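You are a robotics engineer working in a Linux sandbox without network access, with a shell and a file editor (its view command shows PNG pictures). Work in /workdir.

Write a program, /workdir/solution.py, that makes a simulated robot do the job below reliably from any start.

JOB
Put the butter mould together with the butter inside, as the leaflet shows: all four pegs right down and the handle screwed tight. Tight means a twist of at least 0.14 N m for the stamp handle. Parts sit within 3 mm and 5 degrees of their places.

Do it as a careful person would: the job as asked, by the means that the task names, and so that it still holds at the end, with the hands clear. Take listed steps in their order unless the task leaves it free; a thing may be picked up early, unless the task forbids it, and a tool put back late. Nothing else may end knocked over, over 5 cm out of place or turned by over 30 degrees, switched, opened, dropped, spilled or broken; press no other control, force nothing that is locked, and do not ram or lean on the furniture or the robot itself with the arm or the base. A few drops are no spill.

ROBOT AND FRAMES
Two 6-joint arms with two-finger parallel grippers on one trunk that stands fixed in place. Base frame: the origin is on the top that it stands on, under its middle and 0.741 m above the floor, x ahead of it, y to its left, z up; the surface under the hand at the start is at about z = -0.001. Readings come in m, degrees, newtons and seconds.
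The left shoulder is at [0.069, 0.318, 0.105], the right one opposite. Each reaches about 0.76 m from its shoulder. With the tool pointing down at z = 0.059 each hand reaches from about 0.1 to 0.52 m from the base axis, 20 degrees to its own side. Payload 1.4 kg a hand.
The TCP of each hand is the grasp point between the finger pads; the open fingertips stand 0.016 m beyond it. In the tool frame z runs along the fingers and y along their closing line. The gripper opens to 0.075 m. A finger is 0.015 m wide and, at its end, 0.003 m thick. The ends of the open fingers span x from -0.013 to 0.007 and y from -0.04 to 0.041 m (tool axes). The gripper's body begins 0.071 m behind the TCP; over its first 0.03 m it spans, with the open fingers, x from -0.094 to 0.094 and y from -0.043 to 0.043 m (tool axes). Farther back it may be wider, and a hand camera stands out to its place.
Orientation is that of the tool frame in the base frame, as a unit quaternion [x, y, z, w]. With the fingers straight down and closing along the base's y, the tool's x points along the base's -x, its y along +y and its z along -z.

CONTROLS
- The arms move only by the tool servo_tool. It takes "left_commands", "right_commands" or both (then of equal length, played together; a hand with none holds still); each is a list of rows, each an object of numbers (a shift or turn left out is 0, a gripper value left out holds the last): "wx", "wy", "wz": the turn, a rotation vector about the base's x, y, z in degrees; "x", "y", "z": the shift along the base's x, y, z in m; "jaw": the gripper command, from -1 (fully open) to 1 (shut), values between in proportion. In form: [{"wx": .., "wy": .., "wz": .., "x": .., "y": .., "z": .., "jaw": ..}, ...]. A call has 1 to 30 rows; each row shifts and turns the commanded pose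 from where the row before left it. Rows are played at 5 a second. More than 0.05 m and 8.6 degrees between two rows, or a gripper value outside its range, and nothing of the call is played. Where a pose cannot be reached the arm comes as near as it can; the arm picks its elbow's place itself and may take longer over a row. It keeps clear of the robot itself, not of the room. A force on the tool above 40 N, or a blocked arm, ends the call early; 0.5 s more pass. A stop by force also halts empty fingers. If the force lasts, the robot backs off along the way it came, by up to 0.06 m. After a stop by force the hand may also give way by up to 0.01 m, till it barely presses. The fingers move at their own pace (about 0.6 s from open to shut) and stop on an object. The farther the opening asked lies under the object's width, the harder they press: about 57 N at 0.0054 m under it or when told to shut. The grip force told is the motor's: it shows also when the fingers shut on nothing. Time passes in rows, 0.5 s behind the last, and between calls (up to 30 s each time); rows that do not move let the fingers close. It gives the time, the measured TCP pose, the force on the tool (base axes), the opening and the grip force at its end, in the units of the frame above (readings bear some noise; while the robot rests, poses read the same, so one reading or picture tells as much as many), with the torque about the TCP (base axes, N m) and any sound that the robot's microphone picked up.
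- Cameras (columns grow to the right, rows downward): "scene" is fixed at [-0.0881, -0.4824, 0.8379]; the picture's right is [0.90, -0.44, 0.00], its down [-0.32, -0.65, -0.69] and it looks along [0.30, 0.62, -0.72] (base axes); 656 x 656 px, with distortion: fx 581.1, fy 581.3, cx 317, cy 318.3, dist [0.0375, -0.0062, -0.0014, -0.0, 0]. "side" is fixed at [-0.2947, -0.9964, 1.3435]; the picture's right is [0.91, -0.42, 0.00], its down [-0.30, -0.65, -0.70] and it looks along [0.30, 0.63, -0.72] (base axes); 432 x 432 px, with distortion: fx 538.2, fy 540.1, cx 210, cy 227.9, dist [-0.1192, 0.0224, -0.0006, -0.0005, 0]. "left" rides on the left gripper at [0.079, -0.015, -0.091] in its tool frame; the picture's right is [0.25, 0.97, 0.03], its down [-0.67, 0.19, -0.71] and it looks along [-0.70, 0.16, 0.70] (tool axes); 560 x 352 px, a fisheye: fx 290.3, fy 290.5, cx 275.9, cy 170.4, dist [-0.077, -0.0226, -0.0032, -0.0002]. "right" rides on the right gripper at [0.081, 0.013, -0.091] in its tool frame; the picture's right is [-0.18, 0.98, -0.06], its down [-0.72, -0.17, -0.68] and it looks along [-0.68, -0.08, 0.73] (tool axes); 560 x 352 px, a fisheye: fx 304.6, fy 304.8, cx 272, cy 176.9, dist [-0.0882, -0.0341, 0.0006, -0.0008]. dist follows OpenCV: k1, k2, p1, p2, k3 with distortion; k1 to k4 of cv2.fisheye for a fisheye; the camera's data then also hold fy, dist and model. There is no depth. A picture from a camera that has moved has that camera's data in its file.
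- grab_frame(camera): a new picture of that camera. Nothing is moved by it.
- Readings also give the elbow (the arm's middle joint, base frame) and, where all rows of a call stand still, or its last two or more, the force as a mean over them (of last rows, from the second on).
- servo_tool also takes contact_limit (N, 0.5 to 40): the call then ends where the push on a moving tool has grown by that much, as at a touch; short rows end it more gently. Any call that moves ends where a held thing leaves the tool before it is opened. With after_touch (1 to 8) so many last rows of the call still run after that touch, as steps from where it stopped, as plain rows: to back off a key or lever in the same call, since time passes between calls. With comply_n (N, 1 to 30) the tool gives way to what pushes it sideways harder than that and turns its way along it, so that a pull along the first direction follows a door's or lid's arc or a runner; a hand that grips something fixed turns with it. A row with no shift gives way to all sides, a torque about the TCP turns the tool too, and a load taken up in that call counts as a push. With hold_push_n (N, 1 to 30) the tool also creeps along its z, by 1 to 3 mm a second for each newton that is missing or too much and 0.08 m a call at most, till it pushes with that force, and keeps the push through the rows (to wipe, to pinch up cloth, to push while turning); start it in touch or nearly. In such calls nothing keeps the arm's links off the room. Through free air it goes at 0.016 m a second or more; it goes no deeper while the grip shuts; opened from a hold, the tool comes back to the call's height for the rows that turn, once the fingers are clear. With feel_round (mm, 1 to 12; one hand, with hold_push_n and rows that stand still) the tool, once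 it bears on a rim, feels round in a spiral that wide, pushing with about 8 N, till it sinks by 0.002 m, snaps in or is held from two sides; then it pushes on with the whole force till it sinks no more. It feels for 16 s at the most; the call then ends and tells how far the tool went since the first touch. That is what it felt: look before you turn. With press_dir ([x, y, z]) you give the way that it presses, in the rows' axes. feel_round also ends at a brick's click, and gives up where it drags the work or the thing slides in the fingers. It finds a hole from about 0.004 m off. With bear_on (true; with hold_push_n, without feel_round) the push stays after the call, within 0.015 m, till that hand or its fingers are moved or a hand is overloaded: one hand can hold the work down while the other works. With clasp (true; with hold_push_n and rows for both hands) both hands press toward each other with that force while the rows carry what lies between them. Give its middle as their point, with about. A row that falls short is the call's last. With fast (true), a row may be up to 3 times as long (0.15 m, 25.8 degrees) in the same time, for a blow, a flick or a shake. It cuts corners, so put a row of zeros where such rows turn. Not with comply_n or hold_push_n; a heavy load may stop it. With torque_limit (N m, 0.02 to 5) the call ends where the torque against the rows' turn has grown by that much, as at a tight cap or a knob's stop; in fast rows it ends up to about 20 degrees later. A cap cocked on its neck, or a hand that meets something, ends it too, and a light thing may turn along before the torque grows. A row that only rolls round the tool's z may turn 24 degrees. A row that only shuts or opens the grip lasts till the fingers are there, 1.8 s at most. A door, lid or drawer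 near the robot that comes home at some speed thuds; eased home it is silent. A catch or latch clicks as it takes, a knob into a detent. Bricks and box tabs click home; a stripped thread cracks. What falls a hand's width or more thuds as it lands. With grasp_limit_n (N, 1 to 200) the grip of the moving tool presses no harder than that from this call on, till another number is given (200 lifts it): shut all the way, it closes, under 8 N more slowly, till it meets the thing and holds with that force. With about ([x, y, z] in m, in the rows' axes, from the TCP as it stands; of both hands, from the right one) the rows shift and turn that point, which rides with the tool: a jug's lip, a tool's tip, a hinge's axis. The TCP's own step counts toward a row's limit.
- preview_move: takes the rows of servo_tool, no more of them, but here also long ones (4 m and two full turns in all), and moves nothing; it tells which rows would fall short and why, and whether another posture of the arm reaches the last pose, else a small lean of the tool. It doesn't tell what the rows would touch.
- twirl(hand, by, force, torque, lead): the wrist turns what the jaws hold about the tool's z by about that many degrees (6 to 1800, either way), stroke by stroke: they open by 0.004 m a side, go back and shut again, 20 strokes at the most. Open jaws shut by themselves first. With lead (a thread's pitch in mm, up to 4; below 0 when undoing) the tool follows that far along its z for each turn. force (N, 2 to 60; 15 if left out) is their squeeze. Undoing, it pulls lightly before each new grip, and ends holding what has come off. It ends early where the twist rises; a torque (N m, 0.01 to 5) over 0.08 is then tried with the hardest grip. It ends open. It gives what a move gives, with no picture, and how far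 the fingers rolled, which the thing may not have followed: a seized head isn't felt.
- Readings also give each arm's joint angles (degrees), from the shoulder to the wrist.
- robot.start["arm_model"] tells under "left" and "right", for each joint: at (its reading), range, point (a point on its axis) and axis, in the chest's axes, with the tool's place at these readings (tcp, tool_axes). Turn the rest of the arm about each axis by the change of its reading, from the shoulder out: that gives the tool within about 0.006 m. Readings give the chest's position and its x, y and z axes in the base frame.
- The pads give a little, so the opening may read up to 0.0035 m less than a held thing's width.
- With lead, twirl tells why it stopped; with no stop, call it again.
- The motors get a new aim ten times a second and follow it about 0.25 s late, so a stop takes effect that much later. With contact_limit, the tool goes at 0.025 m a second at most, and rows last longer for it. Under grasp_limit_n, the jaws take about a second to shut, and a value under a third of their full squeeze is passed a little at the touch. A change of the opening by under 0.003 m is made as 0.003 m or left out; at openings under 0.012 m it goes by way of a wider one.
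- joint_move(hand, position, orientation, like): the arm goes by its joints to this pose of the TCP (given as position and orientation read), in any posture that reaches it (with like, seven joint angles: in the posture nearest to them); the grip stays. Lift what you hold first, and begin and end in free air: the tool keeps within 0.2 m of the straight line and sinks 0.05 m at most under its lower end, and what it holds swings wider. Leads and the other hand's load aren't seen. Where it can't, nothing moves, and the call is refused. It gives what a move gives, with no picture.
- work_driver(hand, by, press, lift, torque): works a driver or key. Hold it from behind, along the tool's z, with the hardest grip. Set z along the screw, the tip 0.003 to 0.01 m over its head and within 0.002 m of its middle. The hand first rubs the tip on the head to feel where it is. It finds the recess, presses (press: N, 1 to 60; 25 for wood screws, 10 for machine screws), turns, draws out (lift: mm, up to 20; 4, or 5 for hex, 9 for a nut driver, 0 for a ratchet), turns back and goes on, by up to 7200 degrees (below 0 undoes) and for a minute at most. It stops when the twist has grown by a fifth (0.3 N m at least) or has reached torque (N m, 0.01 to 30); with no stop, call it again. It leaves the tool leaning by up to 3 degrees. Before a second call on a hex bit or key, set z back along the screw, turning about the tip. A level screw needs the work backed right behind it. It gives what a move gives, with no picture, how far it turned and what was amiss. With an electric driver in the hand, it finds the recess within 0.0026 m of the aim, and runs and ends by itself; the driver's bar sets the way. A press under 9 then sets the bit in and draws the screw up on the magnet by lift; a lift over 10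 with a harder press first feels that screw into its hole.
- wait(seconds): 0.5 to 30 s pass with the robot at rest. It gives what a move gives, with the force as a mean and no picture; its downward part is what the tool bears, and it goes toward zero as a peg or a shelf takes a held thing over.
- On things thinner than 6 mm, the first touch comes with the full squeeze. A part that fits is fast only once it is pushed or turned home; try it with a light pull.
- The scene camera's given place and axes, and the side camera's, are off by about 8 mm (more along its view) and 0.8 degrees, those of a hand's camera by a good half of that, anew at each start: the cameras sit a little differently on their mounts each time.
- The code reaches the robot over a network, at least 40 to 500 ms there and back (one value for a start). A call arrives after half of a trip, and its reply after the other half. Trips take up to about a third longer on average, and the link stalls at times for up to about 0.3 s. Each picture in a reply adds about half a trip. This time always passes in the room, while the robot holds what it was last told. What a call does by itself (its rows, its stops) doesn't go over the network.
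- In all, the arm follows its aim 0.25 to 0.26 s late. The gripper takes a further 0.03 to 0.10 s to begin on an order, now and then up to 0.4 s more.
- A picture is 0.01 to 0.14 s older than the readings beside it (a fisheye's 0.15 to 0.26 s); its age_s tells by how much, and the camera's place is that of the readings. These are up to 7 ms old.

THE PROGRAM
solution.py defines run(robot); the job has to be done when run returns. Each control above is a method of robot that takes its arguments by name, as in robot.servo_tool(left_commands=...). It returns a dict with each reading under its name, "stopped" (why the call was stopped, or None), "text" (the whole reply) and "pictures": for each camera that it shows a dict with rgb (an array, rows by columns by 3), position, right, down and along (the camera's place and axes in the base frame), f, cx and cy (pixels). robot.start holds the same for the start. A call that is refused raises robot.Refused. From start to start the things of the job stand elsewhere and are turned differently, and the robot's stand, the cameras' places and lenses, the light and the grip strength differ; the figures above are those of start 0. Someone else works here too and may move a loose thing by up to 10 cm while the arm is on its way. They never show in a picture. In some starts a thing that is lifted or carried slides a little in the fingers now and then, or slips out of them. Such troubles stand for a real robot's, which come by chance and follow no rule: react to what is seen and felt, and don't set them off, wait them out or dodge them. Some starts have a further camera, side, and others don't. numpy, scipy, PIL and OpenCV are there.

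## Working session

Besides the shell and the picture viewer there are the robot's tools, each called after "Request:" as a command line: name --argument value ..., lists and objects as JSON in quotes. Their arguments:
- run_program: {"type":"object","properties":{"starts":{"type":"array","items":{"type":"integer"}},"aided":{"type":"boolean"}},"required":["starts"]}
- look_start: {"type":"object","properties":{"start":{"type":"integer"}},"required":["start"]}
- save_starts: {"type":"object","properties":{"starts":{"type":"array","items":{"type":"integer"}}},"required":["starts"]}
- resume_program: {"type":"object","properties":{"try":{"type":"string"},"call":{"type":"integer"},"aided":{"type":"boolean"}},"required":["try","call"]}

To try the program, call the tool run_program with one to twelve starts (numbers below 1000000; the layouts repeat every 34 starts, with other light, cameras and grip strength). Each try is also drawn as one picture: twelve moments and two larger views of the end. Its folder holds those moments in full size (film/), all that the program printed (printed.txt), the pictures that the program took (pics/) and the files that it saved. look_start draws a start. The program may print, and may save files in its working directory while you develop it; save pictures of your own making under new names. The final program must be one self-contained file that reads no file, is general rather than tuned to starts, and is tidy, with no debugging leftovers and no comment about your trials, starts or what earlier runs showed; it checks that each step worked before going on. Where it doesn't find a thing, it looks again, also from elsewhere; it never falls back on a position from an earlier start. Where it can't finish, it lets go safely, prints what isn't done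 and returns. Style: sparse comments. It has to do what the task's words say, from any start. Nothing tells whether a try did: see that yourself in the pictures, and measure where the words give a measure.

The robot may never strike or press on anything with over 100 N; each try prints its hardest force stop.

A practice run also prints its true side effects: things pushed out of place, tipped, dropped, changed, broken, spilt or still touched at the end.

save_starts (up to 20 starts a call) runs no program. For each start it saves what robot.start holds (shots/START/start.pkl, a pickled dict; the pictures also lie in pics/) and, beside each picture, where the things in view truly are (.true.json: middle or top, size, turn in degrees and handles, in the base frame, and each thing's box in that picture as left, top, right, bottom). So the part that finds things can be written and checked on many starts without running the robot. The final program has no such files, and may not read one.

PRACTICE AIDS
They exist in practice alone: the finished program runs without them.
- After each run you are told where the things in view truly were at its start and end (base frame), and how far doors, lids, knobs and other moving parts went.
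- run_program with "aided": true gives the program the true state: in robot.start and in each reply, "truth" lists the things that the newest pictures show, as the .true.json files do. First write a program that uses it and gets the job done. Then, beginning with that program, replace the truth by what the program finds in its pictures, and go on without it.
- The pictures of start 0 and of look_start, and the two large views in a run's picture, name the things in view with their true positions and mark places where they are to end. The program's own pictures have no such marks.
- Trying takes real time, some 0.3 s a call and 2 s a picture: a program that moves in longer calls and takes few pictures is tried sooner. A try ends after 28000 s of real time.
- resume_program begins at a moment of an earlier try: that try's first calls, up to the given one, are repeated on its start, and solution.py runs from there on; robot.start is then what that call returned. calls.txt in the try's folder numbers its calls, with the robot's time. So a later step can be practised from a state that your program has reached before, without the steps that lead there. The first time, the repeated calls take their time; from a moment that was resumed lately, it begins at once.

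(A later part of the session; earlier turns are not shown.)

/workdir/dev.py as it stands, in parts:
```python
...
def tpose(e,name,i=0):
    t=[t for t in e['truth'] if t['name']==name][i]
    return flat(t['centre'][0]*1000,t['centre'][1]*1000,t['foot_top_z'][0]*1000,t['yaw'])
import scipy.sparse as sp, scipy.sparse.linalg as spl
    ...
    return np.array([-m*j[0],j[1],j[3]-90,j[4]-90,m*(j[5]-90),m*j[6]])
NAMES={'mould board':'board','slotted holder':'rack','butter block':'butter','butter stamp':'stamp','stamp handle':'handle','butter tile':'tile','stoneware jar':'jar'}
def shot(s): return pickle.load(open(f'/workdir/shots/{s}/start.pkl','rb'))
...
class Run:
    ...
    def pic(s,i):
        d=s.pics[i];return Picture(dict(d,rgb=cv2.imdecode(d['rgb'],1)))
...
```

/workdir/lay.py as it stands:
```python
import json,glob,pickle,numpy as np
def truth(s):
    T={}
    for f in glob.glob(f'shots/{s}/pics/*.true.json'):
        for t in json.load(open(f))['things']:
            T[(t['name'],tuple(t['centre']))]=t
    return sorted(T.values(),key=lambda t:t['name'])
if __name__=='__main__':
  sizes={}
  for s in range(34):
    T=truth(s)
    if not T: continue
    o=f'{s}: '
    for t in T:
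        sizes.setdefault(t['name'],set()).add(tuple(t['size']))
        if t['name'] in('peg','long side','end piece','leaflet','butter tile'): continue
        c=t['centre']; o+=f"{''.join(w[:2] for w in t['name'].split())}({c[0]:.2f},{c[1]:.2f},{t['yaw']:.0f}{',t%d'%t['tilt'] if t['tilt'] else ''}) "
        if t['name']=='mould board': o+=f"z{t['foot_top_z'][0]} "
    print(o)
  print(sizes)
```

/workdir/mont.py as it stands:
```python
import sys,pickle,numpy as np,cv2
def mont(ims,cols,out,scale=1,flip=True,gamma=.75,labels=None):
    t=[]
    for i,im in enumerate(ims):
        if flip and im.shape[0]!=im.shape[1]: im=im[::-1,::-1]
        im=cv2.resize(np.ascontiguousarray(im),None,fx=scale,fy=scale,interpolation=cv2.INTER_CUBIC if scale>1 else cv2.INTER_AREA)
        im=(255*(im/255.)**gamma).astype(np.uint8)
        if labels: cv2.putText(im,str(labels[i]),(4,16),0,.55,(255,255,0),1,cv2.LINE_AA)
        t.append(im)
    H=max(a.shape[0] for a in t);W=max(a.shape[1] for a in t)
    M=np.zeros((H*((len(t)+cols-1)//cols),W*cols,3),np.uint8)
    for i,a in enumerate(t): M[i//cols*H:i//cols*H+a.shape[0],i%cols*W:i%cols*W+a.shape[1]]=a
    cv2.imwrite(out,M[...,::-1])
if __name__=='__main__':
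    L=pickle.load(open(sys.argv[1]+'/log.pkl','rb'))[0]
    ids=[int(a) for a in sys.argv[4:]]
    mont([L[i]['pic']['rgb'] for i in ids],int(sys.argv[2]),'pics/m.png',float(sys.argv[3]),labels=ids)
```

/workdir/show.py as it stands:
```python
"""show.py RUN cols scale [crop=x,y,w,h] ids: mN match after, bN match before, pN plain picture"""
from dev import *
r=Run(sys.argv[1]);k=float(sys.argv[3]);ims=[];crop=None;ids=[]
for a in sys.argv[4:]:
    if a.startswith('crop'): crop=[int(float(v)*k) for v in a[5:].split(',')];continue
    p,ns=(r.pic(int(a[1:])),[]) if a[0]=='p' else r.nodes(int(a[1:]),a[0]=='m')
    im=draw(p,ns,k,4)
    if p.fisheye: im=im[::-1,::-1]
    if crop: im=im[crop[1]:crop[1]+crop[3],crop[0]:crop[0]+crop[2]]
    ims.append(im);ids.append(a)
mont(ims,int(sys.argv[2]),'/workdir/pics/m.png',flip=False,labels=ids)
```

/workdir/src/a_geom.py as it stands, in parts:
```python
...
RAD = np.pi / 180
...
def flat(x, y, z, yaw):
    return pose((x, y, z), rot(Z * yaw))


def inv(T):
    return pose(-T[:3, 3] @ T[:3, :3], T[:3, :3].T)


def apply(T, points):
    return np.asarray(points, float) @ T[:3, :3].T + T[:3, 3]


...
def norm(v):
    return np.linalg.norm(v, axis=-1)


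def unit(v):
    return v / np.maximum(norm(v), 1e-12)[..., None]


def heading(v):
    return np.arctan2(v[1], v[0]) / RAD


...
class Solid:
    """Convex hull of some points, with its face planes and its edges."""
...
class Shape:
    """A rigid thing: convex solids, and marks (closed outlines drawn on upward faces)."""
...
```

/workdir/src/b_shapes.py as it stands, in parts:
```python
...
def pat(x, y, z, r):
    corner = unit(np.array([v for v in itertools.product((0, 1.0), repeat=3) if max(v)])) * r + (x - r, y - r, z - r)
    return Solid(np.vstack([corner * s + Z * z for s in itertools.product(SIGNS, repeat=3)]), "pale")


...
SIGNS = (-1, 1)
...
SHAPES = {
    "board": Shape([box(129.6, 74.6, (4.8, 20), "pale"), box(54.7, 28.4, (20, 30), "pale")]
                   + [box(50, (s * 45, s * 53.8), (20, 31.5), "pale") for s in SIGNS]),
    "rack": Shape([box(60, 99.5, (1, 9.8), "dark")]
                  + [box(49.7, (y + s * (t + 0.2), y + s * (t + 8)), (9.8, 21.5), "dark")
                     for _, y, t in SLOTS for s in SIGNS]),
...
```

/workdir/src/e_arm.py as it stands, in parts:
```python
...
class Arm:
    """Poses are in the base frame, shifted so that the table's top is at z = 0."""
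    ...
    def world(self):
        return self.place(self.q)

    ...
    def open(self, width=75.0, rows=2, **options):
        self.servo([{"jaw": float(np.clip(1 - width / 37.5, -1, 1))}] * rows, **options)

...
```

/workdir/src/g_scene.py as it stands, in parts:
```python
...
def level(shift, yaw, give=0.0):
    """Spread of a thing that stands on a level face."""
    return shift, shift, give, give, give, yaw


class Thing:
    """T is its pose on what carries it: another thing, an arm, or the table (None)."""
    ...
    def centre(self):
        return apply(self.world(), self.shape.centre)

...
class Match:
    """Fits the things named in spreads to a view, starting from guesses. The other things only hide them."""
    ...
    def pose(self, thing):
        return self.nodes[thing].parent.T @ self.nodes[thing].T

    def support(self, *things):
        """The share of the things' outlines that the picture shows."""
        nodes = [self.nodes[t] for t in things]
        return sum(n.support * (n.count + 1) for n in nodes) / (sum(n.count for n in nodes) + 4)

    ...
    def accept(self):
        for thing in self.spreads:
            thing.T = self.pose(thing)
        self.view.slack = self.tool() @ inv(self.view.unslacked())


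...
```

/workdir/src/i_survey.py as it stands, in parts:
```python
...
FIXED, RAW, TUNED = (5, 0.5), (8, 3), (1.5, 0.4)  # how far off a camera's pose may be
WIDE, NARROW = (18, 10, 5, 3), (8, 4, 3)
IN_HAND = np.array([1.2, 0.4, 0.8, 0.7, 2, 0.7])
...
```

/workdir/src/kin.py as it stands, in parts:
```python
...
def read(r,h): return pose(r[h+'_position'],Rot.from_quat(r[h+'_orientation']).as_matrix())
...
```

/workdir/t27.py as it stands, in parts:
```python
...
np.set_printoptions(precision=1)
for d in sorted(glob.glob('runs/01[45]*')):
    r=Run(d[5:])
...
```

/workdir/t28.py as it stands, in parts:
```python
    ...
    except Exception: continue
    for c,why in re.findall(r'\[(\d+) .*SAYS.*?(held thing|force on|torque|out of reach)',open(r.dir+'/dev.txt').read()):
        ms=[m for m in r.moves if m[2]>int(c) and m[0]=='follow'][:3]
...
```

```bash
cd /workdir && cat > t29.py <<'E'
from dev import *
import re
np.set_printoptions(precision=1)
for d in sorted(glob.glob('runs/01[45]*')):
    txt=open(d+'/dev.txt').read()
    if 'PLAN butter' not in txt: continue
    r=Run(d[5:]);txt=txt[txt.index('PLAN butter'):]
    txt=txt[:txt.index('PLAN stamp')] if 'PLAN stamp' in txt else txt
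    print('==',d[5:],txt[12:30])
    for p,k,tag,rest in re.findall(r'p(\d+) m(\d+)\] (part|settled|pecked|hover |RESULT)(.*err.*)',txt)[1:8]:
        m=r.matches[int(k)];t=next(t for t in m['things'] if t[0]=='butter')
        u=next(u for u in r.pics[int(p)]['truth'] if u['name']=='butter block')
        W=t[3] if t[1]!=-2 else inv(m['slack']@inv(m['tool']))@t[3]
        tilt=np.array([W[2,1],-W[2,0]])/RAD
        hh=(u['foot_top_z'][1]-u['foot_top_z'][0])*1000-44
        print('  ',tag[:6].ljust(6),'est roll,pitch',tilt,'extra %.1f'%(abs(tilt)@(52*RAD,104*RAD)),'true t%d extra %.0f'%(u['tilt'],hh),rest[rest.index('err'):], (t[3][:3,3],t[3][1,[0,2]]/RAD) if t[1]==-2 else '')
E
python3 t29.py | sed 's/array//g' | cut -c1-150
```

```text
== 014_start12 left tilt -0 cost 
   part   est roll,pitch [0.  0.7] extra 1.2 true t0 extra 0 err [ 0.5  1.2 -3.2] 
   settle est roll,pitch [-0.1 -1.8] extra 3.3 true t1 extra 1 err [1.4 0.1 3.7] (([-2.3, -1. , 40.8]), ([-0.7,  0. ]))
   settle est roll,pitch [ 0.7 -0.5] extra 1.6 true t0 extra 0 err [-0.8 -0.3 -0.7] (([-2.8, -0.9, 41.7]), ([-0.4,  0.8]))
   pecked est roll,pitch [0.1 1.7] extra 3.3 true t0 extra 1 err [-0.   1.1  1.1] (([-3.9,  0.1, 43.3]), ([0.8, 0.7]))
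   RESULT est roll,pitch [ 0.5 -0.4] extra 1.1 true t0 extra 0 err [ 0.3  0.1 -0.1] 
== 014_start2 left tilt 10 cost 
   part   est roll,pitch [ 0.7 -1.3] extra 3.0 true t0 extra 0 err [ 0.6  2.4 -3.8] 
   settle est roll,pitch [0.8 0.6] extra 1.7 true t2 extra 1 err [1.7 0.5 3.8] (([ 1.2, -0.9, 40.2]), ([ 0.8, -1. ]))
   settle est roll,pitch [1.1 2.1] extra 4.9 true t2 extra 4 err [ 1.1  3.5 -2.1] (([ 1.8, -1.4, 39.3]), ([ 1. , -0.9]))
   pecked est roll,pitch [-0.1 -1.1] extra 2.2 true t2 extra 3 err [ 0.6  1.6 -0.2] (([ 0.8, -0.8, 40.7]), ([ 0.6, -0.8]))
   RESULT est roll,pitch [-0.6  0.3] extra 1.1 true t0 extra 0 err [ 0.1 -0.4  0.3] 
== 014_start23 left tilt -0 cost 
   part   est roll,pitch [ 0.1 -0.8] extra 1.6 true t0 extra 0 err [ 1.4  1.9 -3.5] 
   settle est roll,pitch [0.2 0.8] extra 1.7 true t2 extra 5 err [-0.1 -1.8 -0.9] (([-1.9, -1.5, 43.7]), ([-0.3,  0.9]))
   settle est roll,pitch [-0.1  0.4] extra 0.8 true t2 extra 5 err [-1.2 -2.8  2.1] (([-1.6, -1.6, 43.3]), ([-0.5,  0.7]))
   pecked est roll,pitch [-0.4  0.4] extra 1.1 true t2 extra 5 err [-0.6 -2.8 -2.1] (([-1.5, -1.5, 42.8]), ([-0.7,  0.3]))
   RESULT est roll,pitch [0.6 2.3] extra 4.8 true t0 extra 0 err [ 0.4 -0.4  2.6] 
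== 014_start27 right tilt -0 cost
   part   est roll,pitch [-0.  -0.1] extra 0.2 true t0 extra 0 err [-1.6  1.4 -2. ] 
   part   est roll,pitch [-0.   1.6] extra 2.9 true t0 extra 0 err [-3.   2.3  2.3] 
   part   est roll,pitch [-0.4  2.6] extra 5.1 true t0 extra 0 err [-3.1  2.   2.3] 
   part   est roll,pitch [-0.2  0.7] extra 1.5 true t0 extra 0 err [-3.5  6.8  6.8] 
   part   est roll,pitch [-2.3  2.3] extra 6.2 true t0 extra 0 err [-1.9  7.8  8.4] 
   part   est roll,pitch [-5.   1.6] extra 7.4 true t0 extra 0 err [-3.9  7.7  8.3] 
   part   est roll,pitch [-6.3  2.7] extra 10.7 true t0 extra 0 err [-3.1  8.4  9.6] 
== 014_start9 left tilt -0 cost 
   part   est roll,pitch [-0.3 -0.5] extra 1.1 true t0 extra 0 err [ 2.   0.7 -0.4] 
   settle est roll,pitch [-0.1  0.5] extra 0.9 true t2 extra 4 err [ 1.5 -1.7  8.5] (([-3.5,  0.2, 45.6]), ([0.9, 0.7]))
   settle est roll,pitch [ 1.2 -0.1] extra 1.2 true t3 extra 5 err [-0.3  0.8  2.6] (([-3.5,  0.2, 45.7]), ([0.9, 0.7]))
   pecked est roll,pitch [ 0.  -0.4] extra 0.8 true t3 extra 5 err [1.  0.4 3.1] (([-3.6,  0.2, 45.7]), ([0.9, 0.8]))
   RESULT est roll,pitch [ 1.  -0.1] extra 1.2 true t0 extra 0 err [2.7 0.2 1.6] 
== 015_start0 left tilt -0 cost 
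   part   est roll,pitch [-0.4 -0.7] extra 1.6 true t0 extra 0 err [-0.1  0.8 -2. ] 
   settle est roll,pitch [ 0.6 -1.8] extra 3.9 true t1 extra 3 err [ 0.6 -0.8 -0.8] (([-1.4, -1.4, 42.5]), ([0.1, 1. ]))
   pecked est roll,pitch [-0.4 -3.3] extra 6.4 true t1 extra 2 err [ 1.4 -1.6 -1.7] (([-0.9, -1. , 41.7]), ([-0.5, -0.3]))
   hover  est roll,pitch [0.4 3.9] extra 7.5 true t2 extra 4 err [1.9 0.3 2.1] (([-2.7,  0.4, 44.9]), ([1. , 0.3]))
   hover  est roll,pitch [-0.9 -1. ] extra 2.6 true t1 extra 1 err [ 1.3 -1.3 -0.6] (([-1.3, -1.3, 42. ]), ([-0.2,  0.4]))
   RESULT est roll,pitch [ 0.5 -0.2] extra 0.8 true t0 extra 0 err [ 0.7  0.5 -0.6] 
== 015_start10 right tilt 10 cost
   part   est roll,pitch [-0.7 -0.2] extra 1.0 true t0 extra 0 err [-1.2 -0.2 -1.8] 
   settle est roll,pitch [1.4 1.2] extra 3.5 true t2 extra 4 err [0.1 1.1 1.6] (([ 2.7, -0.1, 42.7]), ([-1.2, -0.4]))
   pecked est roll,pitch [ 3.4 -1.4] extra 5.6 true t5 extra 11 err [ 0.2 -0.9  1.4] (([ 2.7, -0.1, 42.6]), ([-1.1, -0.2]))
   hover  est roll,pitch [ 0.4 -0.8] extra 1.8 true t3 extra 5 err [ 1.4 -0.6  1.8] (([ 1.5, -0.2, 43.1]), ([-0.8, -0.1]))
   hover  est roll,pitch [ 0.4 -0.7] extra 1.7 true t3 extra 5 err [ 2.  -0.3  1.8] (([ 1.4, -0.2, 43.2]), ([-0.8, -0.1]))
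   RESULT est roll,pitch [ 0.3 -0.6] extra 1.4 true t0 extra 0 err [2.1 0.5 1.3] 
== 015_start11 right tilt 30 cost
   part   est roll,pitch [-0.5  0.1] extra 0.7 true t0 extra 0 err [ 1.3  0.9 -4. ] 
   settle est roll,pitch [ 3.2 -0.6] extra 4.0 true t4 extra 5 err [-2.6  0.2  0.4] (([12.4, -0.5, 40.6]), ([0.2, 0.4]))
   pecked est roll,pitch [ 2.4 -0.4] extra 2.9 true t3 extra 5 err [-2.8  1.1  1.5] (([12.5, -0.4, 40.7]), ([0.4, 0.4]))
   settle est roll,pitch [0.9 0.2] extra 1.2 true t1 extra 2 err [-1.7  0.2 -0.4] (([13.5,  1. , 39. ]), ([ 0.3, -0.6]))
   pecked est roll,pitch [0.3 0.6] extra 1.4 true t1 extra 1 err [-1.4 -0.3 -0.7] (([13.7,  1.3, 38.6]), ([ 0.2, -0.8]))
   settle est roll,pitch [0.9 0.9] extra 2.4 true t0 extra 1 err [-0.1 -1.5 -0.9] (([14.3,  1.8, 37.6]), ([-0.3, -1.2]))
   pecked est roll,pitch [-1.2  0.8] extra 2.5 true t2 extra 3 err [-2.  -0.5  0.1] (([13.8,  1.2, 38.5]), ([ 0.1, -0.6]))
== 015_start14 right tilt 20 cost
   part   est roll,pitch [0.2 4.6] extra 8.5 true t5 extra 9 err [-1.3  1.2 -5.3] 
   settle est roll,pitch [ 0.2 -0.4] extra 1.0 true t2 extra 4 err [-2.  -0.2  1.9] (([ 6. ,  0. , 42.9]), ([ 1.3, -0.3]))
   pecked est roll,pitch [3.1 1.2] extra 4.9 true t3 extra 6 err [-1.4 -0.9 -0.1] (([ 6.7,  1.2, 41.4]), ([ 0.6, -1. ]))
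   hover  est roll,pitch [-0.5 -0.5] extra 1.4 true t2 extra 3 err [-3.2  0.5  1.2] (([ 4.6, -0.3, 43.4]), ([ 0.8, -0.1]))
   hover  est roll,pitch [0.6 1.4] extra 3.2 true t2 extra 4 err [-1.3 -0.5  0.3] (([ 6.4,  1. , 41.7]), ([-0.1, -1.1]))
   RESULT est roll,pitch [-0.  -0.2] extra 0.4 true t0 extra 0 err [-1.8  1.1  0.6] 
== 015_start3 left tilt -10 cost
   part   est roll,pitch [-0.5  0.9] extra 2.1 true t0 extra 0 err [-1.   0.9 -1.3] 
== 015_start4 left tilt -10 cost
   part   est roll,pitch [0.6 5.1] extra 9.8 true t5 extra 9 err [-1.7 -0.5 -3. ] 
   settle est roll,pitch [-0.4 -0.8] extra 1.8 true t2 extra 4 err [-0.9 -0.1 -1.1] (([-9.6, -0.7, 38.7]), ([-1.1, -0.5]))
   pecked est roll,pitch [ 1.7 -2.7] extra 6.4 true t2 extra 4 err [-0.8  0.8 -2.3] (([-8.8, -1. , 38.1]), ([-1.7, -0.3]))
   hover  est roll,pitch [0.  3.5] extra 6.3 true t2 extra 4 err [-0.   2.1  1.6] (([-11.8,   0.3,  41.5]), ([0.8, 0.3]))
   hover  est roll,pitch [-1.3 -0.6] extra 2.3 true t3 extra 6 err [-2.5  1.2  2.3] (([-11.5,   0.3,  41.4]), ([0.7, 0.2]))
   RESULT est roll,pitch [ 1.5 -0.8] extra 2.9 true t0 extra 0 err [1.9 0.9 0.7] 
== 015_start5 right tilt 10 cost
   part   est roll,pitch [ 4.2 -2.5] extra 8.3 true t5 extra 9 err [-4.9  3.3 -3.2] 
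== 015_start7 left tilt -20 cost
   part   est roll,pitch [ 2.3 -4.5] extra 10.2 true t6 extra 12 err [-2.2  1.5 -2.2] 
   settle est roll,pitch [-1.2 -1.8] extra 4.4 true t2 extra 3 err [-0.4 -0.8 -2. ] (([-13.4,  -0.7,  36.7]), ([-0.2, -0.7]))
   pecked est roll,pitch [ 1.2 -2.3] extra 5.2 true t1 extra 2 err [ 0.6 -1.5 -1.9] (([-13.1,  -0.7,  36.4]), ([-0.4, -0.9]))
   hover  est roll,pitch [1.  5.6] extra 11.0 true t2 extra 3 err [ 0.1 -0.8  0.7] (([-17.1,   0.4,  38.4]), ([0.8, 0.6]))
   hover  est roll,pitch [-1.   0.2] extra 1.2 true t5 extra 9 err [ 0.8 -0.7  1.3] (([-17. ,   0.2,  38. ]), ([0.6, 0.9]))
   RESULT est roll,pitch [1.5 2.4] extra 5.7 true t0 extra 0 err [ 1.4 -1.   2. ] 
== 015_start8 right tilt 30 cost
   part   est roll,pitch [ 1.7 -4.2] extra 9.2 true t5 extra 10 err [-0.5  3.6 -2.2] 
   settle est roll,pitch [0.3 0.2] extra 0.7 true t2 extra 3 err [-0.9  1.   0.7] (([10.8, -0. , 38.4]), ([ 0.8, -0.3]))
   pecked est roll,pitch [-0.  -0.2] extra 0.4 true t1 extra 2 err [-1.   1.1  1.6] (([10.8, -0.1, 38.4]), ([ 0.7, -0.3]))
   settle est roll,pitch [0.1 0.1] extra 0.2 true t1 extra 3 err [-1.2  1.5  0.8] (([10.9, -0.1, 38.4]), ([ 0.6, -0.2]))
   pecked est roll,pitch [ 0.8 -1.1] extra 2.6 true t0 extra 1 err [-1.5  1.2  1.5] (([10.9, -0.1, 38.3]), ([ 0.7, -0.2]))
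   settle est roll,pitch [0.2 0.4] extra 0.9 true t1 extra 3 err [-1.1  1.   0.8] (([11.4, -0.2, 38.1]), ([ 0.6, -0.1]))
   pecked est roll,pitch [0.5 2.5] extra 4.9 true t4 extra 7 err [-1.1  1.2  1.4] (([12.4, -0. , 37.6]), ([ 0.7, -0.3]))
```

```bash
cd /workdir && python3 - <<'E'
from dev import *
import re
for d in sorted(glob.glob('runs/01[45]*')):
    txt=open(d+'/dev.txt').read();r=Run(d[5:])
    out=[]
    for kind in ('butter','stamp','handle'):
        m=re.search(r'PLAN %s.*?\] part.*?p\d+ m(\d+)\] part [^\n]*?err (\[.*?\])'%kind,txt,re.S)
        if m: out.append(f'{kind} m{m[1]} {m[2]}')
    # who moved
    last={};ev=[]
    for i,p in enumerate(r.pics):
        for u in p['truth'] or []:
            if u['name'] in('butter block','mould board','slotted holder','peg holder','butter stamp','stamp handle','butter tile','stoneware jar','leaflet'):
                c=np.array(u['centre'])*1000
                if u['name'] in last and norm(c-last[u['name']])>8 and c[2]<45+(u['name'][0] in 'sl')*100 and last[u['name']][2]<45: ev.append(f"{u['name'].split()[-1]}@{i}:{norm(c-last[u['name']]):.0f}")
                last[u['name']]=c
    print(d[5:],*out,'| moved',*ev[:4])
E
python3 show.py 015_start11 1 3 crop=100,0,360,300 m275
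```

```text
014_start12 butter m217 [ 0.5  1.2 -3.2] stamp m224 [-1.3  0.2 -2.4] handle m231 [-0.3 -0.9 -2.1] | moved
014_start2 butter m299 [ 0.6  2.4 -3.8] stamp m306 [ 0.1  1.4 -2.9] handle m313 [ 0.7  0.1 -3.2] | moved
014_start23 butter m297 [ 1.4  1.9 -3.5] stamp m304 [1.6 1.8 0.3] handle m311 [ 0.9 -0.6 -1. ] | moved
014_start27 butter m249 [-1.6  1.4 -2. ] stamp m398 [-1.7  0.1  0.8] handle m405 [-1.9 -2.8 -0.9] | moved
014_start5 | moved
014_start9 butter m229 [ 2.   0.7 -0.4] stamp m237 [5.3 2.1 0.4] handle m244 [ 1.8  2.  -1.2] | moved
015_start0 butter m248 [-0.1  0.8 -2. ] stamp m257 [-1.9  2.2 -0.6] | moved
015_start1 | moved
015_start10 butter m352 [-1.2 -0.2 -1.8] stamp m361 [ 0.4  1.2 -1.5] handle m368 [ 0.4  1.2 -2.2] | moved board@17:69 handle@134:351
015_start11 butter m275 [ 1.3  0.9 -4. ] stamp m288 [-0.2  0.2 -1.4] handle m296 [ 1.6 -0.3 -2.4] | moved
015_start13 | moved holder@24:57
015_start14 butter m275 [-1.3  1.2 -5.3] stamp m284 [ 0.3  0.3 -2.1] handle m292 [-0.2 -3.3 -4.5] | moved
015_start15 | moved
015_start3 butter m283 [-1.   0.9 -1.3] | moved
015_start4 butter m315 [-1.7 -0.5 -3. ] | moved
015_start5 butter m302 [-4.9  3.3 -3.2] | moved holder@50:10
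015_start7 butter m249 [-2.2  1.5 -2.2] stamp m258 [-1.3  0.4 -0.8] handle m266 [-0.7 -0.5 -3.6] | moved handle@110:283
015_start8 butter m269 [-0.5  3.6 -2.2] stamp m319 [-2.3  2.9 -0.2] handle m1107 [-2.4 -0.2 -3.5] | moved
```

View /workdir/pics/m.png

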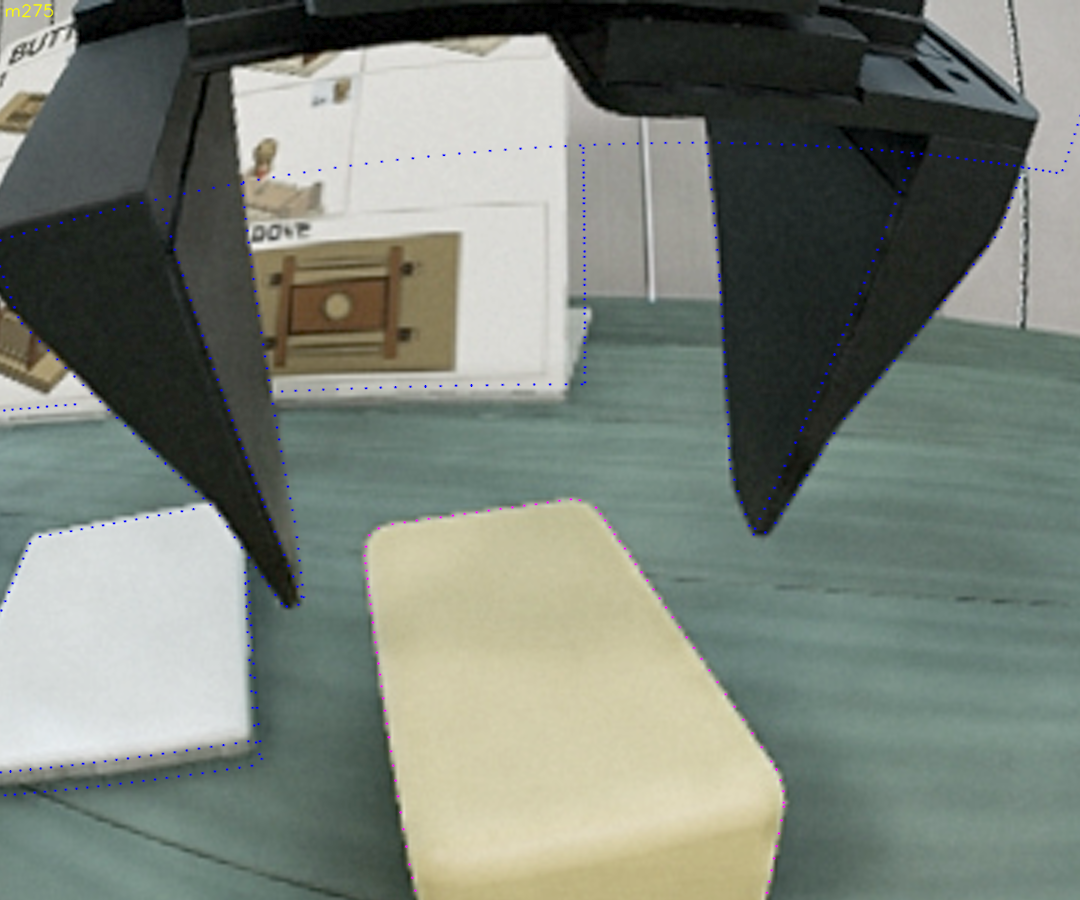

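```bash
cd /workdir && cat >> dev.py <<'E'
class FakeView:
    def __init__(s,r,k):
        m=r.matches[k];s.picture=r.pic(m['pic']);s.arm=Arm.__new__(Arm);s.arm.mount=m['mount'];s.slack=pose();s.T=m['tool'];s.width=m['width'];s.paints=None;s.postures=[]
        s.arm.world=lambda:s.slack@s.T
    def mount(s): return s.arm.mount
    def unslacked(s): return s.T
    def eye(s): return s.slack@s.T@s.arm.mount
def rebuild(r,k):
    "view, things (at their fitted poses, with their priors), spreads"
    m=r.matches[k];v=FakeView(r,k);ts=[Thing(t[0],t[2]) for t in m['things']];sp={}
    for t,d in zip(ts,m['things']):
        t.parent=None if d[1]==-1 else v.arm if d[1]==-2 else ts[d[1]]
        if t.parent: t.T=d[3]
        if d[4]: sp[t]=d[5]
    return v,ts,sp
def board_truth(r,p,board):
    b=next(u for u in r.pics[p]['truth'] if u['name']=='mould board')
    yaw=b['yaw']+180*round((heading(board.T[:,0])-b['yaw'])/180)
    return flat(b['centre'][0]*1000,b['centre'][1]*1000,b['foot_top_z'][0]*1000,yaw)
E
cat > t30.py <<'E'
from dev import *
import re
np.set_printoptions(precision=1)
KIND=sys.argv[1];NAME={v:k for k,v in NAMES.items()}[KIND]
def pat2(x,y,z,r,k):
    corner = unit(np.array([v for v in itertools.product((0, 0.414,1.0), repeat=3) if max(v)==1 and min(v)>0]))
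    corner=corner/corner.max()*r*np.where(corner.max(1,keepdims=True)>.8,1,k) + (x - r, y - r, z - r)
    return Solid(np.vstack([corner * s + Z * z for s in itertools.product(SIGNS, repeat=3)]), "pale")
VAR={'old':(0,IN_HAND,None),'snap':(1,IN_HAND,None),'snap tight':(1,(.4,.15,.2,.2,2,.2),None),'tighter':(1,(.15,.1,.1,.1,1,.1),None),'tighter y':(1,(.15,.4,.1,.1,1,.4),None)}
if KIND=='butter': VAR['shape']=(1,(.15,.4,.1,.1,1,.4),Shape([pat(52,26,22,4.5)]));VAR['shape old']=(1,IN_HAND,Shape([pat(52,26,22,4.5)]))
res={k:[] for k in VAR};S0=SHAPES[KIND]
for d in sorted(glob.glob('runs/01[45]*')):
    txt=open(d+'/dev.txt').read()
    if 'PLAN '+KIND not in txt or d.endswith(('27','t5')): continue
    r=Run(d[5:]);txt=txt[txt.index('PLAN '+KIND):]
    txt=txt[:txt.index('RESULT')] if 'RESULT' in txt else txt
    L=re.findall(r'p(\d+) m(\d+)\] (part|settled|pecked|hover )(.*err.*)',txt)[1:4 if d.endswith('t8') else 6]
    for name,(snap,spread,shape) in VAR.items():
        SHAPES[KIND]=shape or S0
        v,ts,sp=rebuild(r,int(L[0][1]));t=next(t for t in ts if t.kind==KIND);old=r.matches[int(L[0][1])]['things'][ts.index(t)][3]
        Match(v,ts,sp,TUNED,NARROW).accept()
        if snap:
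            if KIND!='handle' and t.T[2,2]>np.cos(2.5*RAD):
                t.T=flat(*t.T[:2,3],0,heading(t.T[:,0]));Match(v,ts,{t:level(3,2)},(.1,.1),NARROW).accept()
            else:
                ray=t.centre()-v.eye()[:3,3];t.T=pose(-ray/ray[2]*apply(t.T,t.shape.points)[:,2].min())@t.T
        delta=inv(old)@t.T
        for p,k,tag,_ in L[1:]:
            if tag=='part': break
            v,ts,sp=rebuild(r,int(k));t=next(t for t in ts if t.kind==KIND);b=next(t for t in ts if t.kind=='board')
            t.expected=t.expected@delta;t.expected=pose(-Y*t.expected[1,3])@t.expected if KIND!='handle' else t.expected;sp[t]=spread
            m=Match(v,ts,sp,TUNED,NARROW);m.accept()
            u=next(u for u in r.pics[int(p)]['truth'] if u['name']==NAME)
            e=apply(inv(board_truth(r,int(p),b)),np.array(u['centre'])*1000)-apply(inv(b.T),t.centre())
            tilt=np.arccos(t.world()[2,2])/RAD
            res[name].append(np.r_[e,u['tilt']+.4-tilt,m.support(t)*10])
for k,v in res.items():
    v=np.array(v);print(k.ljust(12),len(v),'rms',np.sqrt((v**2).mean(0)).round(2).tolist(),'mean',v.mean(0))
E
python3 t30.py butter; python3 t30.py stamp; python3 t30.py handle
```

```text
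old          38 rms [1.33, 1.08, 1.56, 1.71, 8.56] mean [-0.2 -0.1  0.4  0.7  8.5]
snap         38 rms [2.14, 1.21, 3.09, 2.31, 8.41] mean [-0.6  0.2  2.1 -0.   8.4]
snap tight   38 rms [3.0, 0.96, 5.5, 4.31, 7.15] mean [-0.9  0.4  3.9 -2.2  6.9]
tighter      38 rms [2.96, 0.92, 5.72, 2.0, 5.63] mean [-1.   0.4  4.  -0.5  5.1]
tighter y    38 rms [3.01, 1.21, 5.71, 2.16, 6.66] mean [-0.9  0.5  4.  -0.5  6.2]
shape        38 rms [3.31, 1.0, 5.69, 1.6, 6.36] mean [-0.8  0.3  3.9 -0.3  5.9]
shape old    38 rms [2.73, 1.23, 3.35, 2.01, 8.43] mean [-0.4  0.2  2.7  0.3  8.4]
old          22 rms [1.58, 1.42, 2.56, 0.71, 7.78] mean [ 0.  -0.5 -1.5  0.4  7.8]
snap         22 rms [1.68, 1.28, 1.62, 0.8, 7.13] mean [-0.4 -0.5 -0.3  0.1  7.1]
snap tight   22 rms [3.0, 1.72, 1.38, 1.21, 5.19] mean [-1.6 -0.5 -0.1 -0.3  4.7]
tighter      22 rms [3.24, 2.09, 1.29, 0.84, 4.22] mean [-1.8 -0.7  0.2  0.1  3.4]
tighter y    22 rms [3.1, 2.06, 1.29, 0.75, 5.22] mean [-1.7 -0.6  0.1  0.2  4.5]Traceback (most recent call last):
  File "/workdir/t30.py", line 20, in <module>
    v,ts,sp=rebuild(r,int(L[0][1]));t=next(t for t in ts if t.kind==KIND);old=r.matches[int(L[0][1])]['things'][ts.index(t)][3]
                          ~^^^
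IndexError: list index out of range
```

```bash
cd /workdir && cat > mv.py <<'E'
"mv.py RUN from to: moves"
from dev import *
np.set_printoptions(precision=1)
r=Run(sys.argv[1])
for m in r.moves:
    if int(sys.argv[2])<=m[2]<=int(sys.argv[3]):
        goal=m[4][-1] if m[0]=='follow' else m[3]+m[4]
        print(m[0][:3],m[1][0],m[2],'ask',goal-m[3],'got',m[5]-m[3],'cmd-q',m[6]-m[5], goal.round() if m[0]=='follow' else '')
E
awk '/PLAN butter/{f=1} /PLAN stamp/{f=0} f' runs/015_start11/dev.txt | grep -E "settled|pecked" | cut -c1-130 | head -6; python3 mv.py 015_start11 425 450 | cut -c1-170
```

```text
[402 1041s p102 m278] settled [-0.1  0.9 57.6  3.2 -0.6  0.1] true [ -3.   -0.1 110. ] t4 err [-2.6  0.2  0.4]
[410 1057s p102 m278] settled [ 0.5  1.3 59.   3.2 -0.8  0.6] 
[412 1058s p103 m279] pecked [ 0.9  1.8 51.6  2.4 -0.4  0.9] [-3.0, -4.5, -3.3] true [ -2.1   1.9 105. ] t3 err [-2.8  1.1  1.5]
[415 1065s p104 m280] settled [ 0.6  0.1 60.4  0.9  0.2 -0.1] true [ -1.  -0. 112.] t1 err [-1.7  0.2 -0.4]
[419 1074s p104 m280] settled [ 1.4  0.3 56.8  0.2  0.4  0.4] 
[421 1076s p105 m281] pecked [ 1.2  0.5 56.7  0.3  0.6  0.3] [0.1, 0.8, 0.6] true [  0.   0. 108.] t1 err [-1.4 -0.3 -0.7]
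ste r 425 ask [ 0.   0.2  0.   0.  -0.2  1. ] got [ 0.   0.1 -0.1  0.  -0.2  1. ] cmd-q [-0.1  0.5 -0.4 -0.5 -1.4  0.7] 
ste r 426 ask [0.  0.2 0.  0.  0.  0. ] got [ 0.   0.1 -0.3  0.2  0.1  0. ] cmd-q [-0.1  0.4 -0.1 -0.6 -0.6  0. ] 
ste r 427 ask [0.  0.3 0.  0.  0.  0. ] got [ 0.  -0.   0.1 -0.  -0.  -0.1] cmd-q [-0.1  0.6 -0.4 -0.4 -0.5  0.1] 
ste r 428 ask [0.  0.2 0.  0.  0.  0. ] got [ 0.  -0.   0.1 -0.  -0.  -0. ] cmd-q [-0.1  0.7 -0.4 -0.4 -0.5  0. ] 
ste r 429 ask [0.  0.2 0.  0.  0.  0. ] got [ 0.   0.8 -0.6  0.3  0.   0.1] cmd-q [-0.1  0.1  0.4 -0.8 -0.5 -0.1] 
ste r 430 ask [0.  1.1 0.  0.  0.  0. ] got [ 0.  -0.1  1.3 -0.5 -0.  -0.1] cmd-q [-0.1  1.5 -1.7  0.1 -0.5  0.1] 
fol r 432 ask [ 0.1 -4.  11.6 -8.9 -0.3 -0.4] got [ 0.  -3.3 10.3 -7.6 -0.2 -0.4] cmd-q [ 0.1 -2.5  1.8 -2.5 -1.4 -0.7] [ 64.  44. -42. -13. -27. -63.]
ste r 434 ask [ 0.  -0.4  0.   0.   0.8 -1.5] got [ 0.  -0.2  0.1 -0.1  0.7 -1.3] cmd-q [ 0.1 -2.  -0.5 -0.3  0.5 -0.8] 
ste r 435 ask [ 0.  -0.3  0.   0.   0.2  0. ] got [ 0.  -0.2  0.3 -0.2  0.2  0. ] cmd-q [ 0.1 -1.9 -0.7 -0.3  0.3 -0.1] 
ste r 436 ask [ 0.  -0.3  0.   0.   0.  -0.2] got [ 0.   0.1 -0.3  0.2 -0.1 -0.3] cmd-q [ 0.  -2.2 -0.3 -0.6 -0.3 -0.5] 
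ste r 437 ask [ 0.  -0.2  0.   0.   0.   0. ] got [ 0. -0.  0. -0.  0.  0.] cmd-q [-0.  -2.2 -0.5 -0.4 -0.5 -0. ] 
ste r 438 ask [ 0.  -0.2  0.   0.   0.   0. ] got [0. 0. 0. 0. 0. 0.] cmd-q [-0.1 -2.2 -0.5 -0.4 -0.5 -0. ] 
ste r 440 ask [ 0.   0.   0.  -0.4 -1.3  2.2] got [ 0.  -0.   0.2 -0.6 -1.1  1.9] cmd-q [-0.1 -0.7 -0.7 -1.1 -1.5  1. ] 
ste r 441 ask [0. 0. 0. 0. 0. 0.] got [ 0.  -0.1  0.1 -0.1 -0.  -0. ] cmd-q [-0.  -0.7 -0.6 -0.4 -0.6  0. ] 
fol r 443 ask [ -0.1 -14.8  17.7 -15.5   0.   -0.2] got [ -0.4 -14.   17.2 -14.9   0.   -0.3] cmd-q [-0.3 -1.7  1.3 -1.4 -0.  -0.6] [ 64.  30. -25. -28. -27. -62.]
fol r 446 ask [-128.5  -40.8   10.5   21.4   27.3   62.4] got [-128.4  -40.9   10.    21.4   27.6   62. ] cmd-q [-0.7 -0.9  1.3  0.8  0.6  1. ] [-65. -10. -15.  -6.   0. 
fol l 447 ask [ -59.8   58.9  -27.    -2.3    0.7 -104.4] got [ -59.8   59.   -28.1   -2.     0.8 -104.6] cmd-q [-0.6  0.9  0.  -1.   0.7 -0.6] [   5.   48.  -42.   -8.  
fol l 449 ask [ 0.1 -0.5  6.2 -4.7 -0.5 -0.1] got [ 0.  -0.1  6.  -4.2 -0.8 -0.1] cmd-q [ 0.1 -1.5  1.1 -1.2 -0.5 -0. ] [   5.   48.  -37.  -12.    0. -104.]
```

```bash
cd /workdir && python3 mv.py 015_start11 395 424 | cut -c1-170; awk '/PLAN butter/{f=1} /PLAN stamp/{f=0} f' runs/015_start8/dev.txt | grep -E "pecked" | cut -c1-60 | head -6;  python3 mv.py 015_start8 393 422 | cut -c1-170
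```

```text
fol r 395 ask [-0.1 -2.  -4.1  6.2  0.   0.1] got [ 0.  -1.8 -4.3  6.3  0.1 -0. ] cmd-q [-0.1 -1.8 -1.2 -0.4  0.1  0.1] [ 16.  -4.  36. -58.   5.  11.]
fol r 396 ask [ 47.5  33.3 -62.6  31.1 -31.4 -73.1] got [ 47.8  33.7 -63.7  31.8 -30.6 -72.9] cmd-q [ 0.3  0.1 -0.5 -2.4 -1.4 -0.9] [ 64.  29. -27. -27. -26. -62.]
fol r 398 ask [ -0.4   8.9 -10.2  10.1   0.1  -1.5] got [ -0.6  10.2 -11.   10.1   0.   -1.4] cmd-q [-0.4 -2.9  1.1 -2.  -0.3 -0.9] [ 63.  38. -38. -16. -25. -64.]
ste r 400 ask [ 0.   0.  -0.8  1.7  0.9  1. ] got [ 0.  -0.3 -1.2  1.7  1.1  1.1] cmd-q [-0.2 -0.5 -1.   0.1  0.2  0.4] 
ste r 401 ask [ 0.   0.6  0.   0.2 -0.2  0. ] got [ 0.   0.6 -0.3  0.4 -0.1  0. ] cmd-q [-0.1  0.4  0.1 -0.  -1.4 -0. ] 
ste r 403 ask [0.  0.  0.  0.  0.  0.5] got [ 0.   0.1 -0.2  0.1  0.   0.1] cmd-q [-0.1 -0.7 -0.3 -0.7 -0.4  0.9] 
ste r 404 ask [0.  0.  0.2 0.  0.  0. ] got [ 0.  -0.1  0.2 -0.1  0.   0. ] cmd-q [ 0.  -0.6  0.6 -0.5 -0.4  0.2] 
ste r 405 ask [0.  0.  0.  0.  0.  0.3] got [ 0.  -0.1  0.3 -0.2  0.   0.3] cmd-q [-0.  -0.6 -0.7 -0.4 -0.4  0.7] 
ste r 406 ask [ 0.  0.  0.  0.  0. -0.] got [ 0.  -0.  -0.   0.1 -0.  -0.1] cmd-q [-0.1 -0.8 -0.6 -0.7 -0.4 -0.4] 
ste r 407 ask [ 0.  0.  0.  0.  0. -0.] got [ 0.  0. -0.  0.  0.  0.] cmd-q [-0.  -0.8 -0.6 -0.6 -0.4 -0.6] 
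ste r 408 ask [ 0.  0.  0.  0.  0. -0.] got [ 0.   0.  -0.1  0.   0.   0. ] cmd-q [-0.1 -0.8 -0.5 -0.7 -0.4 -0.5] 
ste r 409 ask [0. 0. 0. 0. 0. 0.] got [ 0.   0.  -0.   0.  -0.   0.3] cmd-q [-0.1 -0.8 -0.6 -0.7 -0.4  0.5] 
ste r 410 ask [ 0.   0.   0.   0.   0.  -0.3] got [ 0.  -0.  -0.2 -0.1 -0.1 -0.1] cmd-q [-0.1 -0.7 -0.4 -0.6 -0.3 -0.8] 
ste r 411 ask [0.  1.1 0.  0.  0.  0. ] got [ 0.   1.1 -0.4  0.1  0.1  0.1] cmd-q [-0.1  0.3 -0.1 -0.7 -0.5 -0.1] 
fol r 413 ask [  0.3   5.9 -12.6   9.5  -1.   -1.1] got [  0.3   5.  -12.1   9.   -1.1  -1.1] cmd-q [ 0.6  1.1 -1.8  0.7 -1.  -0.7] [ 64.  47. -54.  -5. -25. -63.]
ste r 414 ask [ 0.   0.9  0.   0.  -0.2  0.2] got [ 0.   0.4  0.3 -0.1 -0.5  0.3] cmd-q [ 0.2  0.8 -0.8 -0.4 -1.1  0.6] 
ste r 416 ask [ 0.   0.4  0.   0.  -0.2  0. ] got [ 0.   0.3 -0.2  0.1  0.   0.1] cmd-q [ 0.1  0.4 -0.2 -0.5 -1.6 -0. ] 
ste r 417 ask [ 0.   0.2  0.   0.  -0.2  0. ] got [ 0.   0.3 -0.7  0.4 -0.  -0.1] cmd-q [-0.1  0.2  0.2 -0.9 -1.7  0.1] 
ste r 418 ask [ 0.   0.2  0.   0.  -0.2  0. ] got [ 0.   0.2  0.2 -0.3 -0.5  0.1] cmd-q [-0.1  0.3 -0.3 -0.4 -1.2 -0.1] 
ste r 419 ask [0.  0.  0.  0.  0.3 0.2] got [-0.   0.  -0.2  0.   0.5  0.5] cmd-q [-0.1 -0.7  0.1 -0.6  0.2  0.3] 
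ste r 420 ask [0.  1.1 0.  0.  0.  0. ] got [ 0.  -0.2  0.6 -0.3 -0.1 -0.1] cmd-q [-0.2  1.6 -1.1 -0.2 -0.3  0.1] 
fol r 422 ask [ 0.4  0.4 -1.2  1.2 -0.8 -0.6] got [ 0.4  0.  -1.1  0.7 -0.8 -0.6] cmd-q [ 0.6  0.7 -1.5  0.8 -1.3 -0.8] [ 64.  48. -54.  -4. -27. -63.]
ste r 423 ask [ 0.   0.   0.8  0.   0.5 -0.4] got [ 0.   0.   0.5  0.   0.5 -0.6] cmd-q [ 0.2 -0.8  1.  -0.5  0.3 -0.5] 
[403 874s p97 m273] pecked [ 1.1 -1.1 54.4 -0.  -0.2 -0. ] [
[415 891s p99 m275] pecked [ 0.   1.2 51.5  0.8 -1.1  0.2] [
[423 902s p101 m277] pecked [-3.7  1.2 49.6  0.5  2.5  0.1] 
fol r 393 ask [ 42.3  22.1 -56.9  16.9  41.5  96.3] got [ 42.6  22.4 -57.3  17.9  41.   96.5] cmd-q [ 0.6  0.4 -1.3 -1.   0.4  0.7] [ 57.  47. -58. -14.  17.  35.]
fol r 395 ask [ 0.1 -3.7 13.1 -9.7 -0.8 -0.7] got [  0.   -2.7  12.7 -10.3  -0.5  -1. ] cmd-q [ 0.1 -2.3  0.7 -1.3 -0.7 -0.5] [ 58.  43. -45. -22.  16.  35.]
ste r 397 ask [ 0.  -1.1  1.3  0.  -0.5  0. ] got [ 0.  -1.6  3.1 -0.9 -0.1  0. ] cmd-q [ 0.  -1.3 -1.3  0.  -0.9 -0.1] 
ste r 398 ask [ 0.   0.  -0.7  0.  -0.4  0. ] got [-0.   0.2 -0.5  0.  -0.1  0. ] cmd-q [-0.  -0.8 -2.4 -0.4 -0.9 -0.1] 
ste r 399 ask [ 0.  -0.4  0.   0.  -0.3  0. ] got [-0.  -0.1  0.3 -0.3 -0.   0. ] cmd-q [-0.2 -1.8 -1.6 -0.2 -1.1 -0.1] 
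ste r 401 ask [ 0.  -0.4  0.   0.   0.   0. ] got [ 0.  -0.6  0.3 -0.4  0.1 -0. ] cmd-q [-0.2 -1.6 -0.8 -0.5  0.3 -0. ] 
ste r 402 ask [0. 1. 0. 0. 0. 0.] got [ 0.   0.3  0.1 -0.2 -0.  -0. ] cmd-q [-0.2  1.  -0.6 -0.7  0.4 -0. ] 
fol r 404 ask [ 0.1  0.2 -1.4  1.4 -0.1  0. ] got [ 0.  -0.1  0.1  0.1  0.   0.1] cmd-q [ 0.1  0.5 -3.   1.2  0.2 -0.1] [ 58.  43. -44. -23.  16.  35.]
ste r 406 ask [ 0.   0.  -0.4  0.   0.3  0. ] got [ 0.  -0.3  0.7 -0.7  0.7  0.1] cmd-q [-0.1 -0.4 -2.5 -0.2  0.8 -0.1] 
ste r 407 ask [ 0.  -0.3  0.   0.  -0.4  0. ] got [ 0.  -0.5 -0.2  0.3 -0.1 -0. ] cmd-q [-0.1 -1.5 -0.8 -0.9 -1.   0. ] 
ste r 408 ask [ 0.   0.4 -0.2  0.  -0.3  0. ] got [ 0.   0.1  0.2 -0.5 -0.6  0. ] cmd-q [-0.1  0.8 -2.5 -0.2 -0.6 -0.1] 
ste r 409 ask [0.  0.  0.3 0.  0.3 0. ] got [ 0.  -0.2  1.1 -0.4  0.4 -0. ] cmd-q [-0.1 -0.2 -1.  -0.1  0.8  0. ] 
ste r 410 ask [ 0.   0.  -0.3  0.   0.   0.2] got [-0.   0.   0.5 -0.3  0.1  0.1] cmd-q [-0.1 -0.5 -3.   0.   0.1  0.7] 
ste r 411 ask [ 0.  -0.3 -0.3  0.   0.   0. ] got [ 0.  -1.  -0.2 -0.3 -0.  -0.1] cmd-q [-0.2 -0.8 -2.3  0.1  0.2  0. ] 
ste r 412 ask [ 0.   0.6  0.   0.3 -0.2  0. ] got [-0.2  0.4 -0.2  0.8 -0.1  0.1] cmd-q [ 0.   1.2 -1.   0.1 -0.8 -0.2] 
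ste r 413 ask [ 0.   0.6 -0.4  0.   0.4  0. ] got [-0.1 -0.1  0.3 -0.3  0.9 -0.1] cmd-q [-0.1  1.7 -3.  -0.1  0.5  0.1] 
ste r 414 ask [0. 1. 0. 0. 0. 0.] got [ 0.  -0.   2.  -1.4  0.1 -0. ] cmd-q [-0.2  1.3 -2.5  0.4  0.4 -0. ] 
fol r 416 ask [ 0.4  1.6 -4.8  3.6 -1.4 -0. ] got [ 0.1  0.1 -3.1  2.3 -0.8  0.1] cmd-q [ 0.9  1.7 -3.1  1.1 -1.  -0.1] [ 58.  42. -43. -24.  16.  35.]
ste r 417 ask [0.  0.6 0.4 0.  0.  0. ] got [ 0.  -0.1  2.7 -1.   0.1 -0. ] cmd-q [ 0.2  1.  -1.8  0.   0.2 -0. ] 
ste r 418 ask [ 0.   0.  -1.   0.   0.   0.2] got [ 0.   0.  -0.1 -0.2 -0.   0. ] cmd-q [-0.  -0.4 -3.1 -0.2  0.4  0.8] 
ste r 419 ask [ 0.   0.  -0.8  0.   0.   0. ] got [-0.   0.  -0.1 -0.5 -0.1 -0. ] cmd-q [-0.1 -0.4 -2.9  0.1  0.4 -0. ] 
ste r 421 ask [ 0.  -0.6  0.   0.   0.   0. ] got [-0.  -0.8  0.5 -0.4  0.1 -0.1] cmd-q [-0.1 -1.6 -1.  -0.6  0.3  0. ] 
ste r 422 ask [0. 1. 0. 0. 0. 0.] got [ 0.   0.1  1.4 -0.9 -0.   0. ] cmd-q [-0.2  1.2 -1.9 -0.1  0.4 -0.1] 
```

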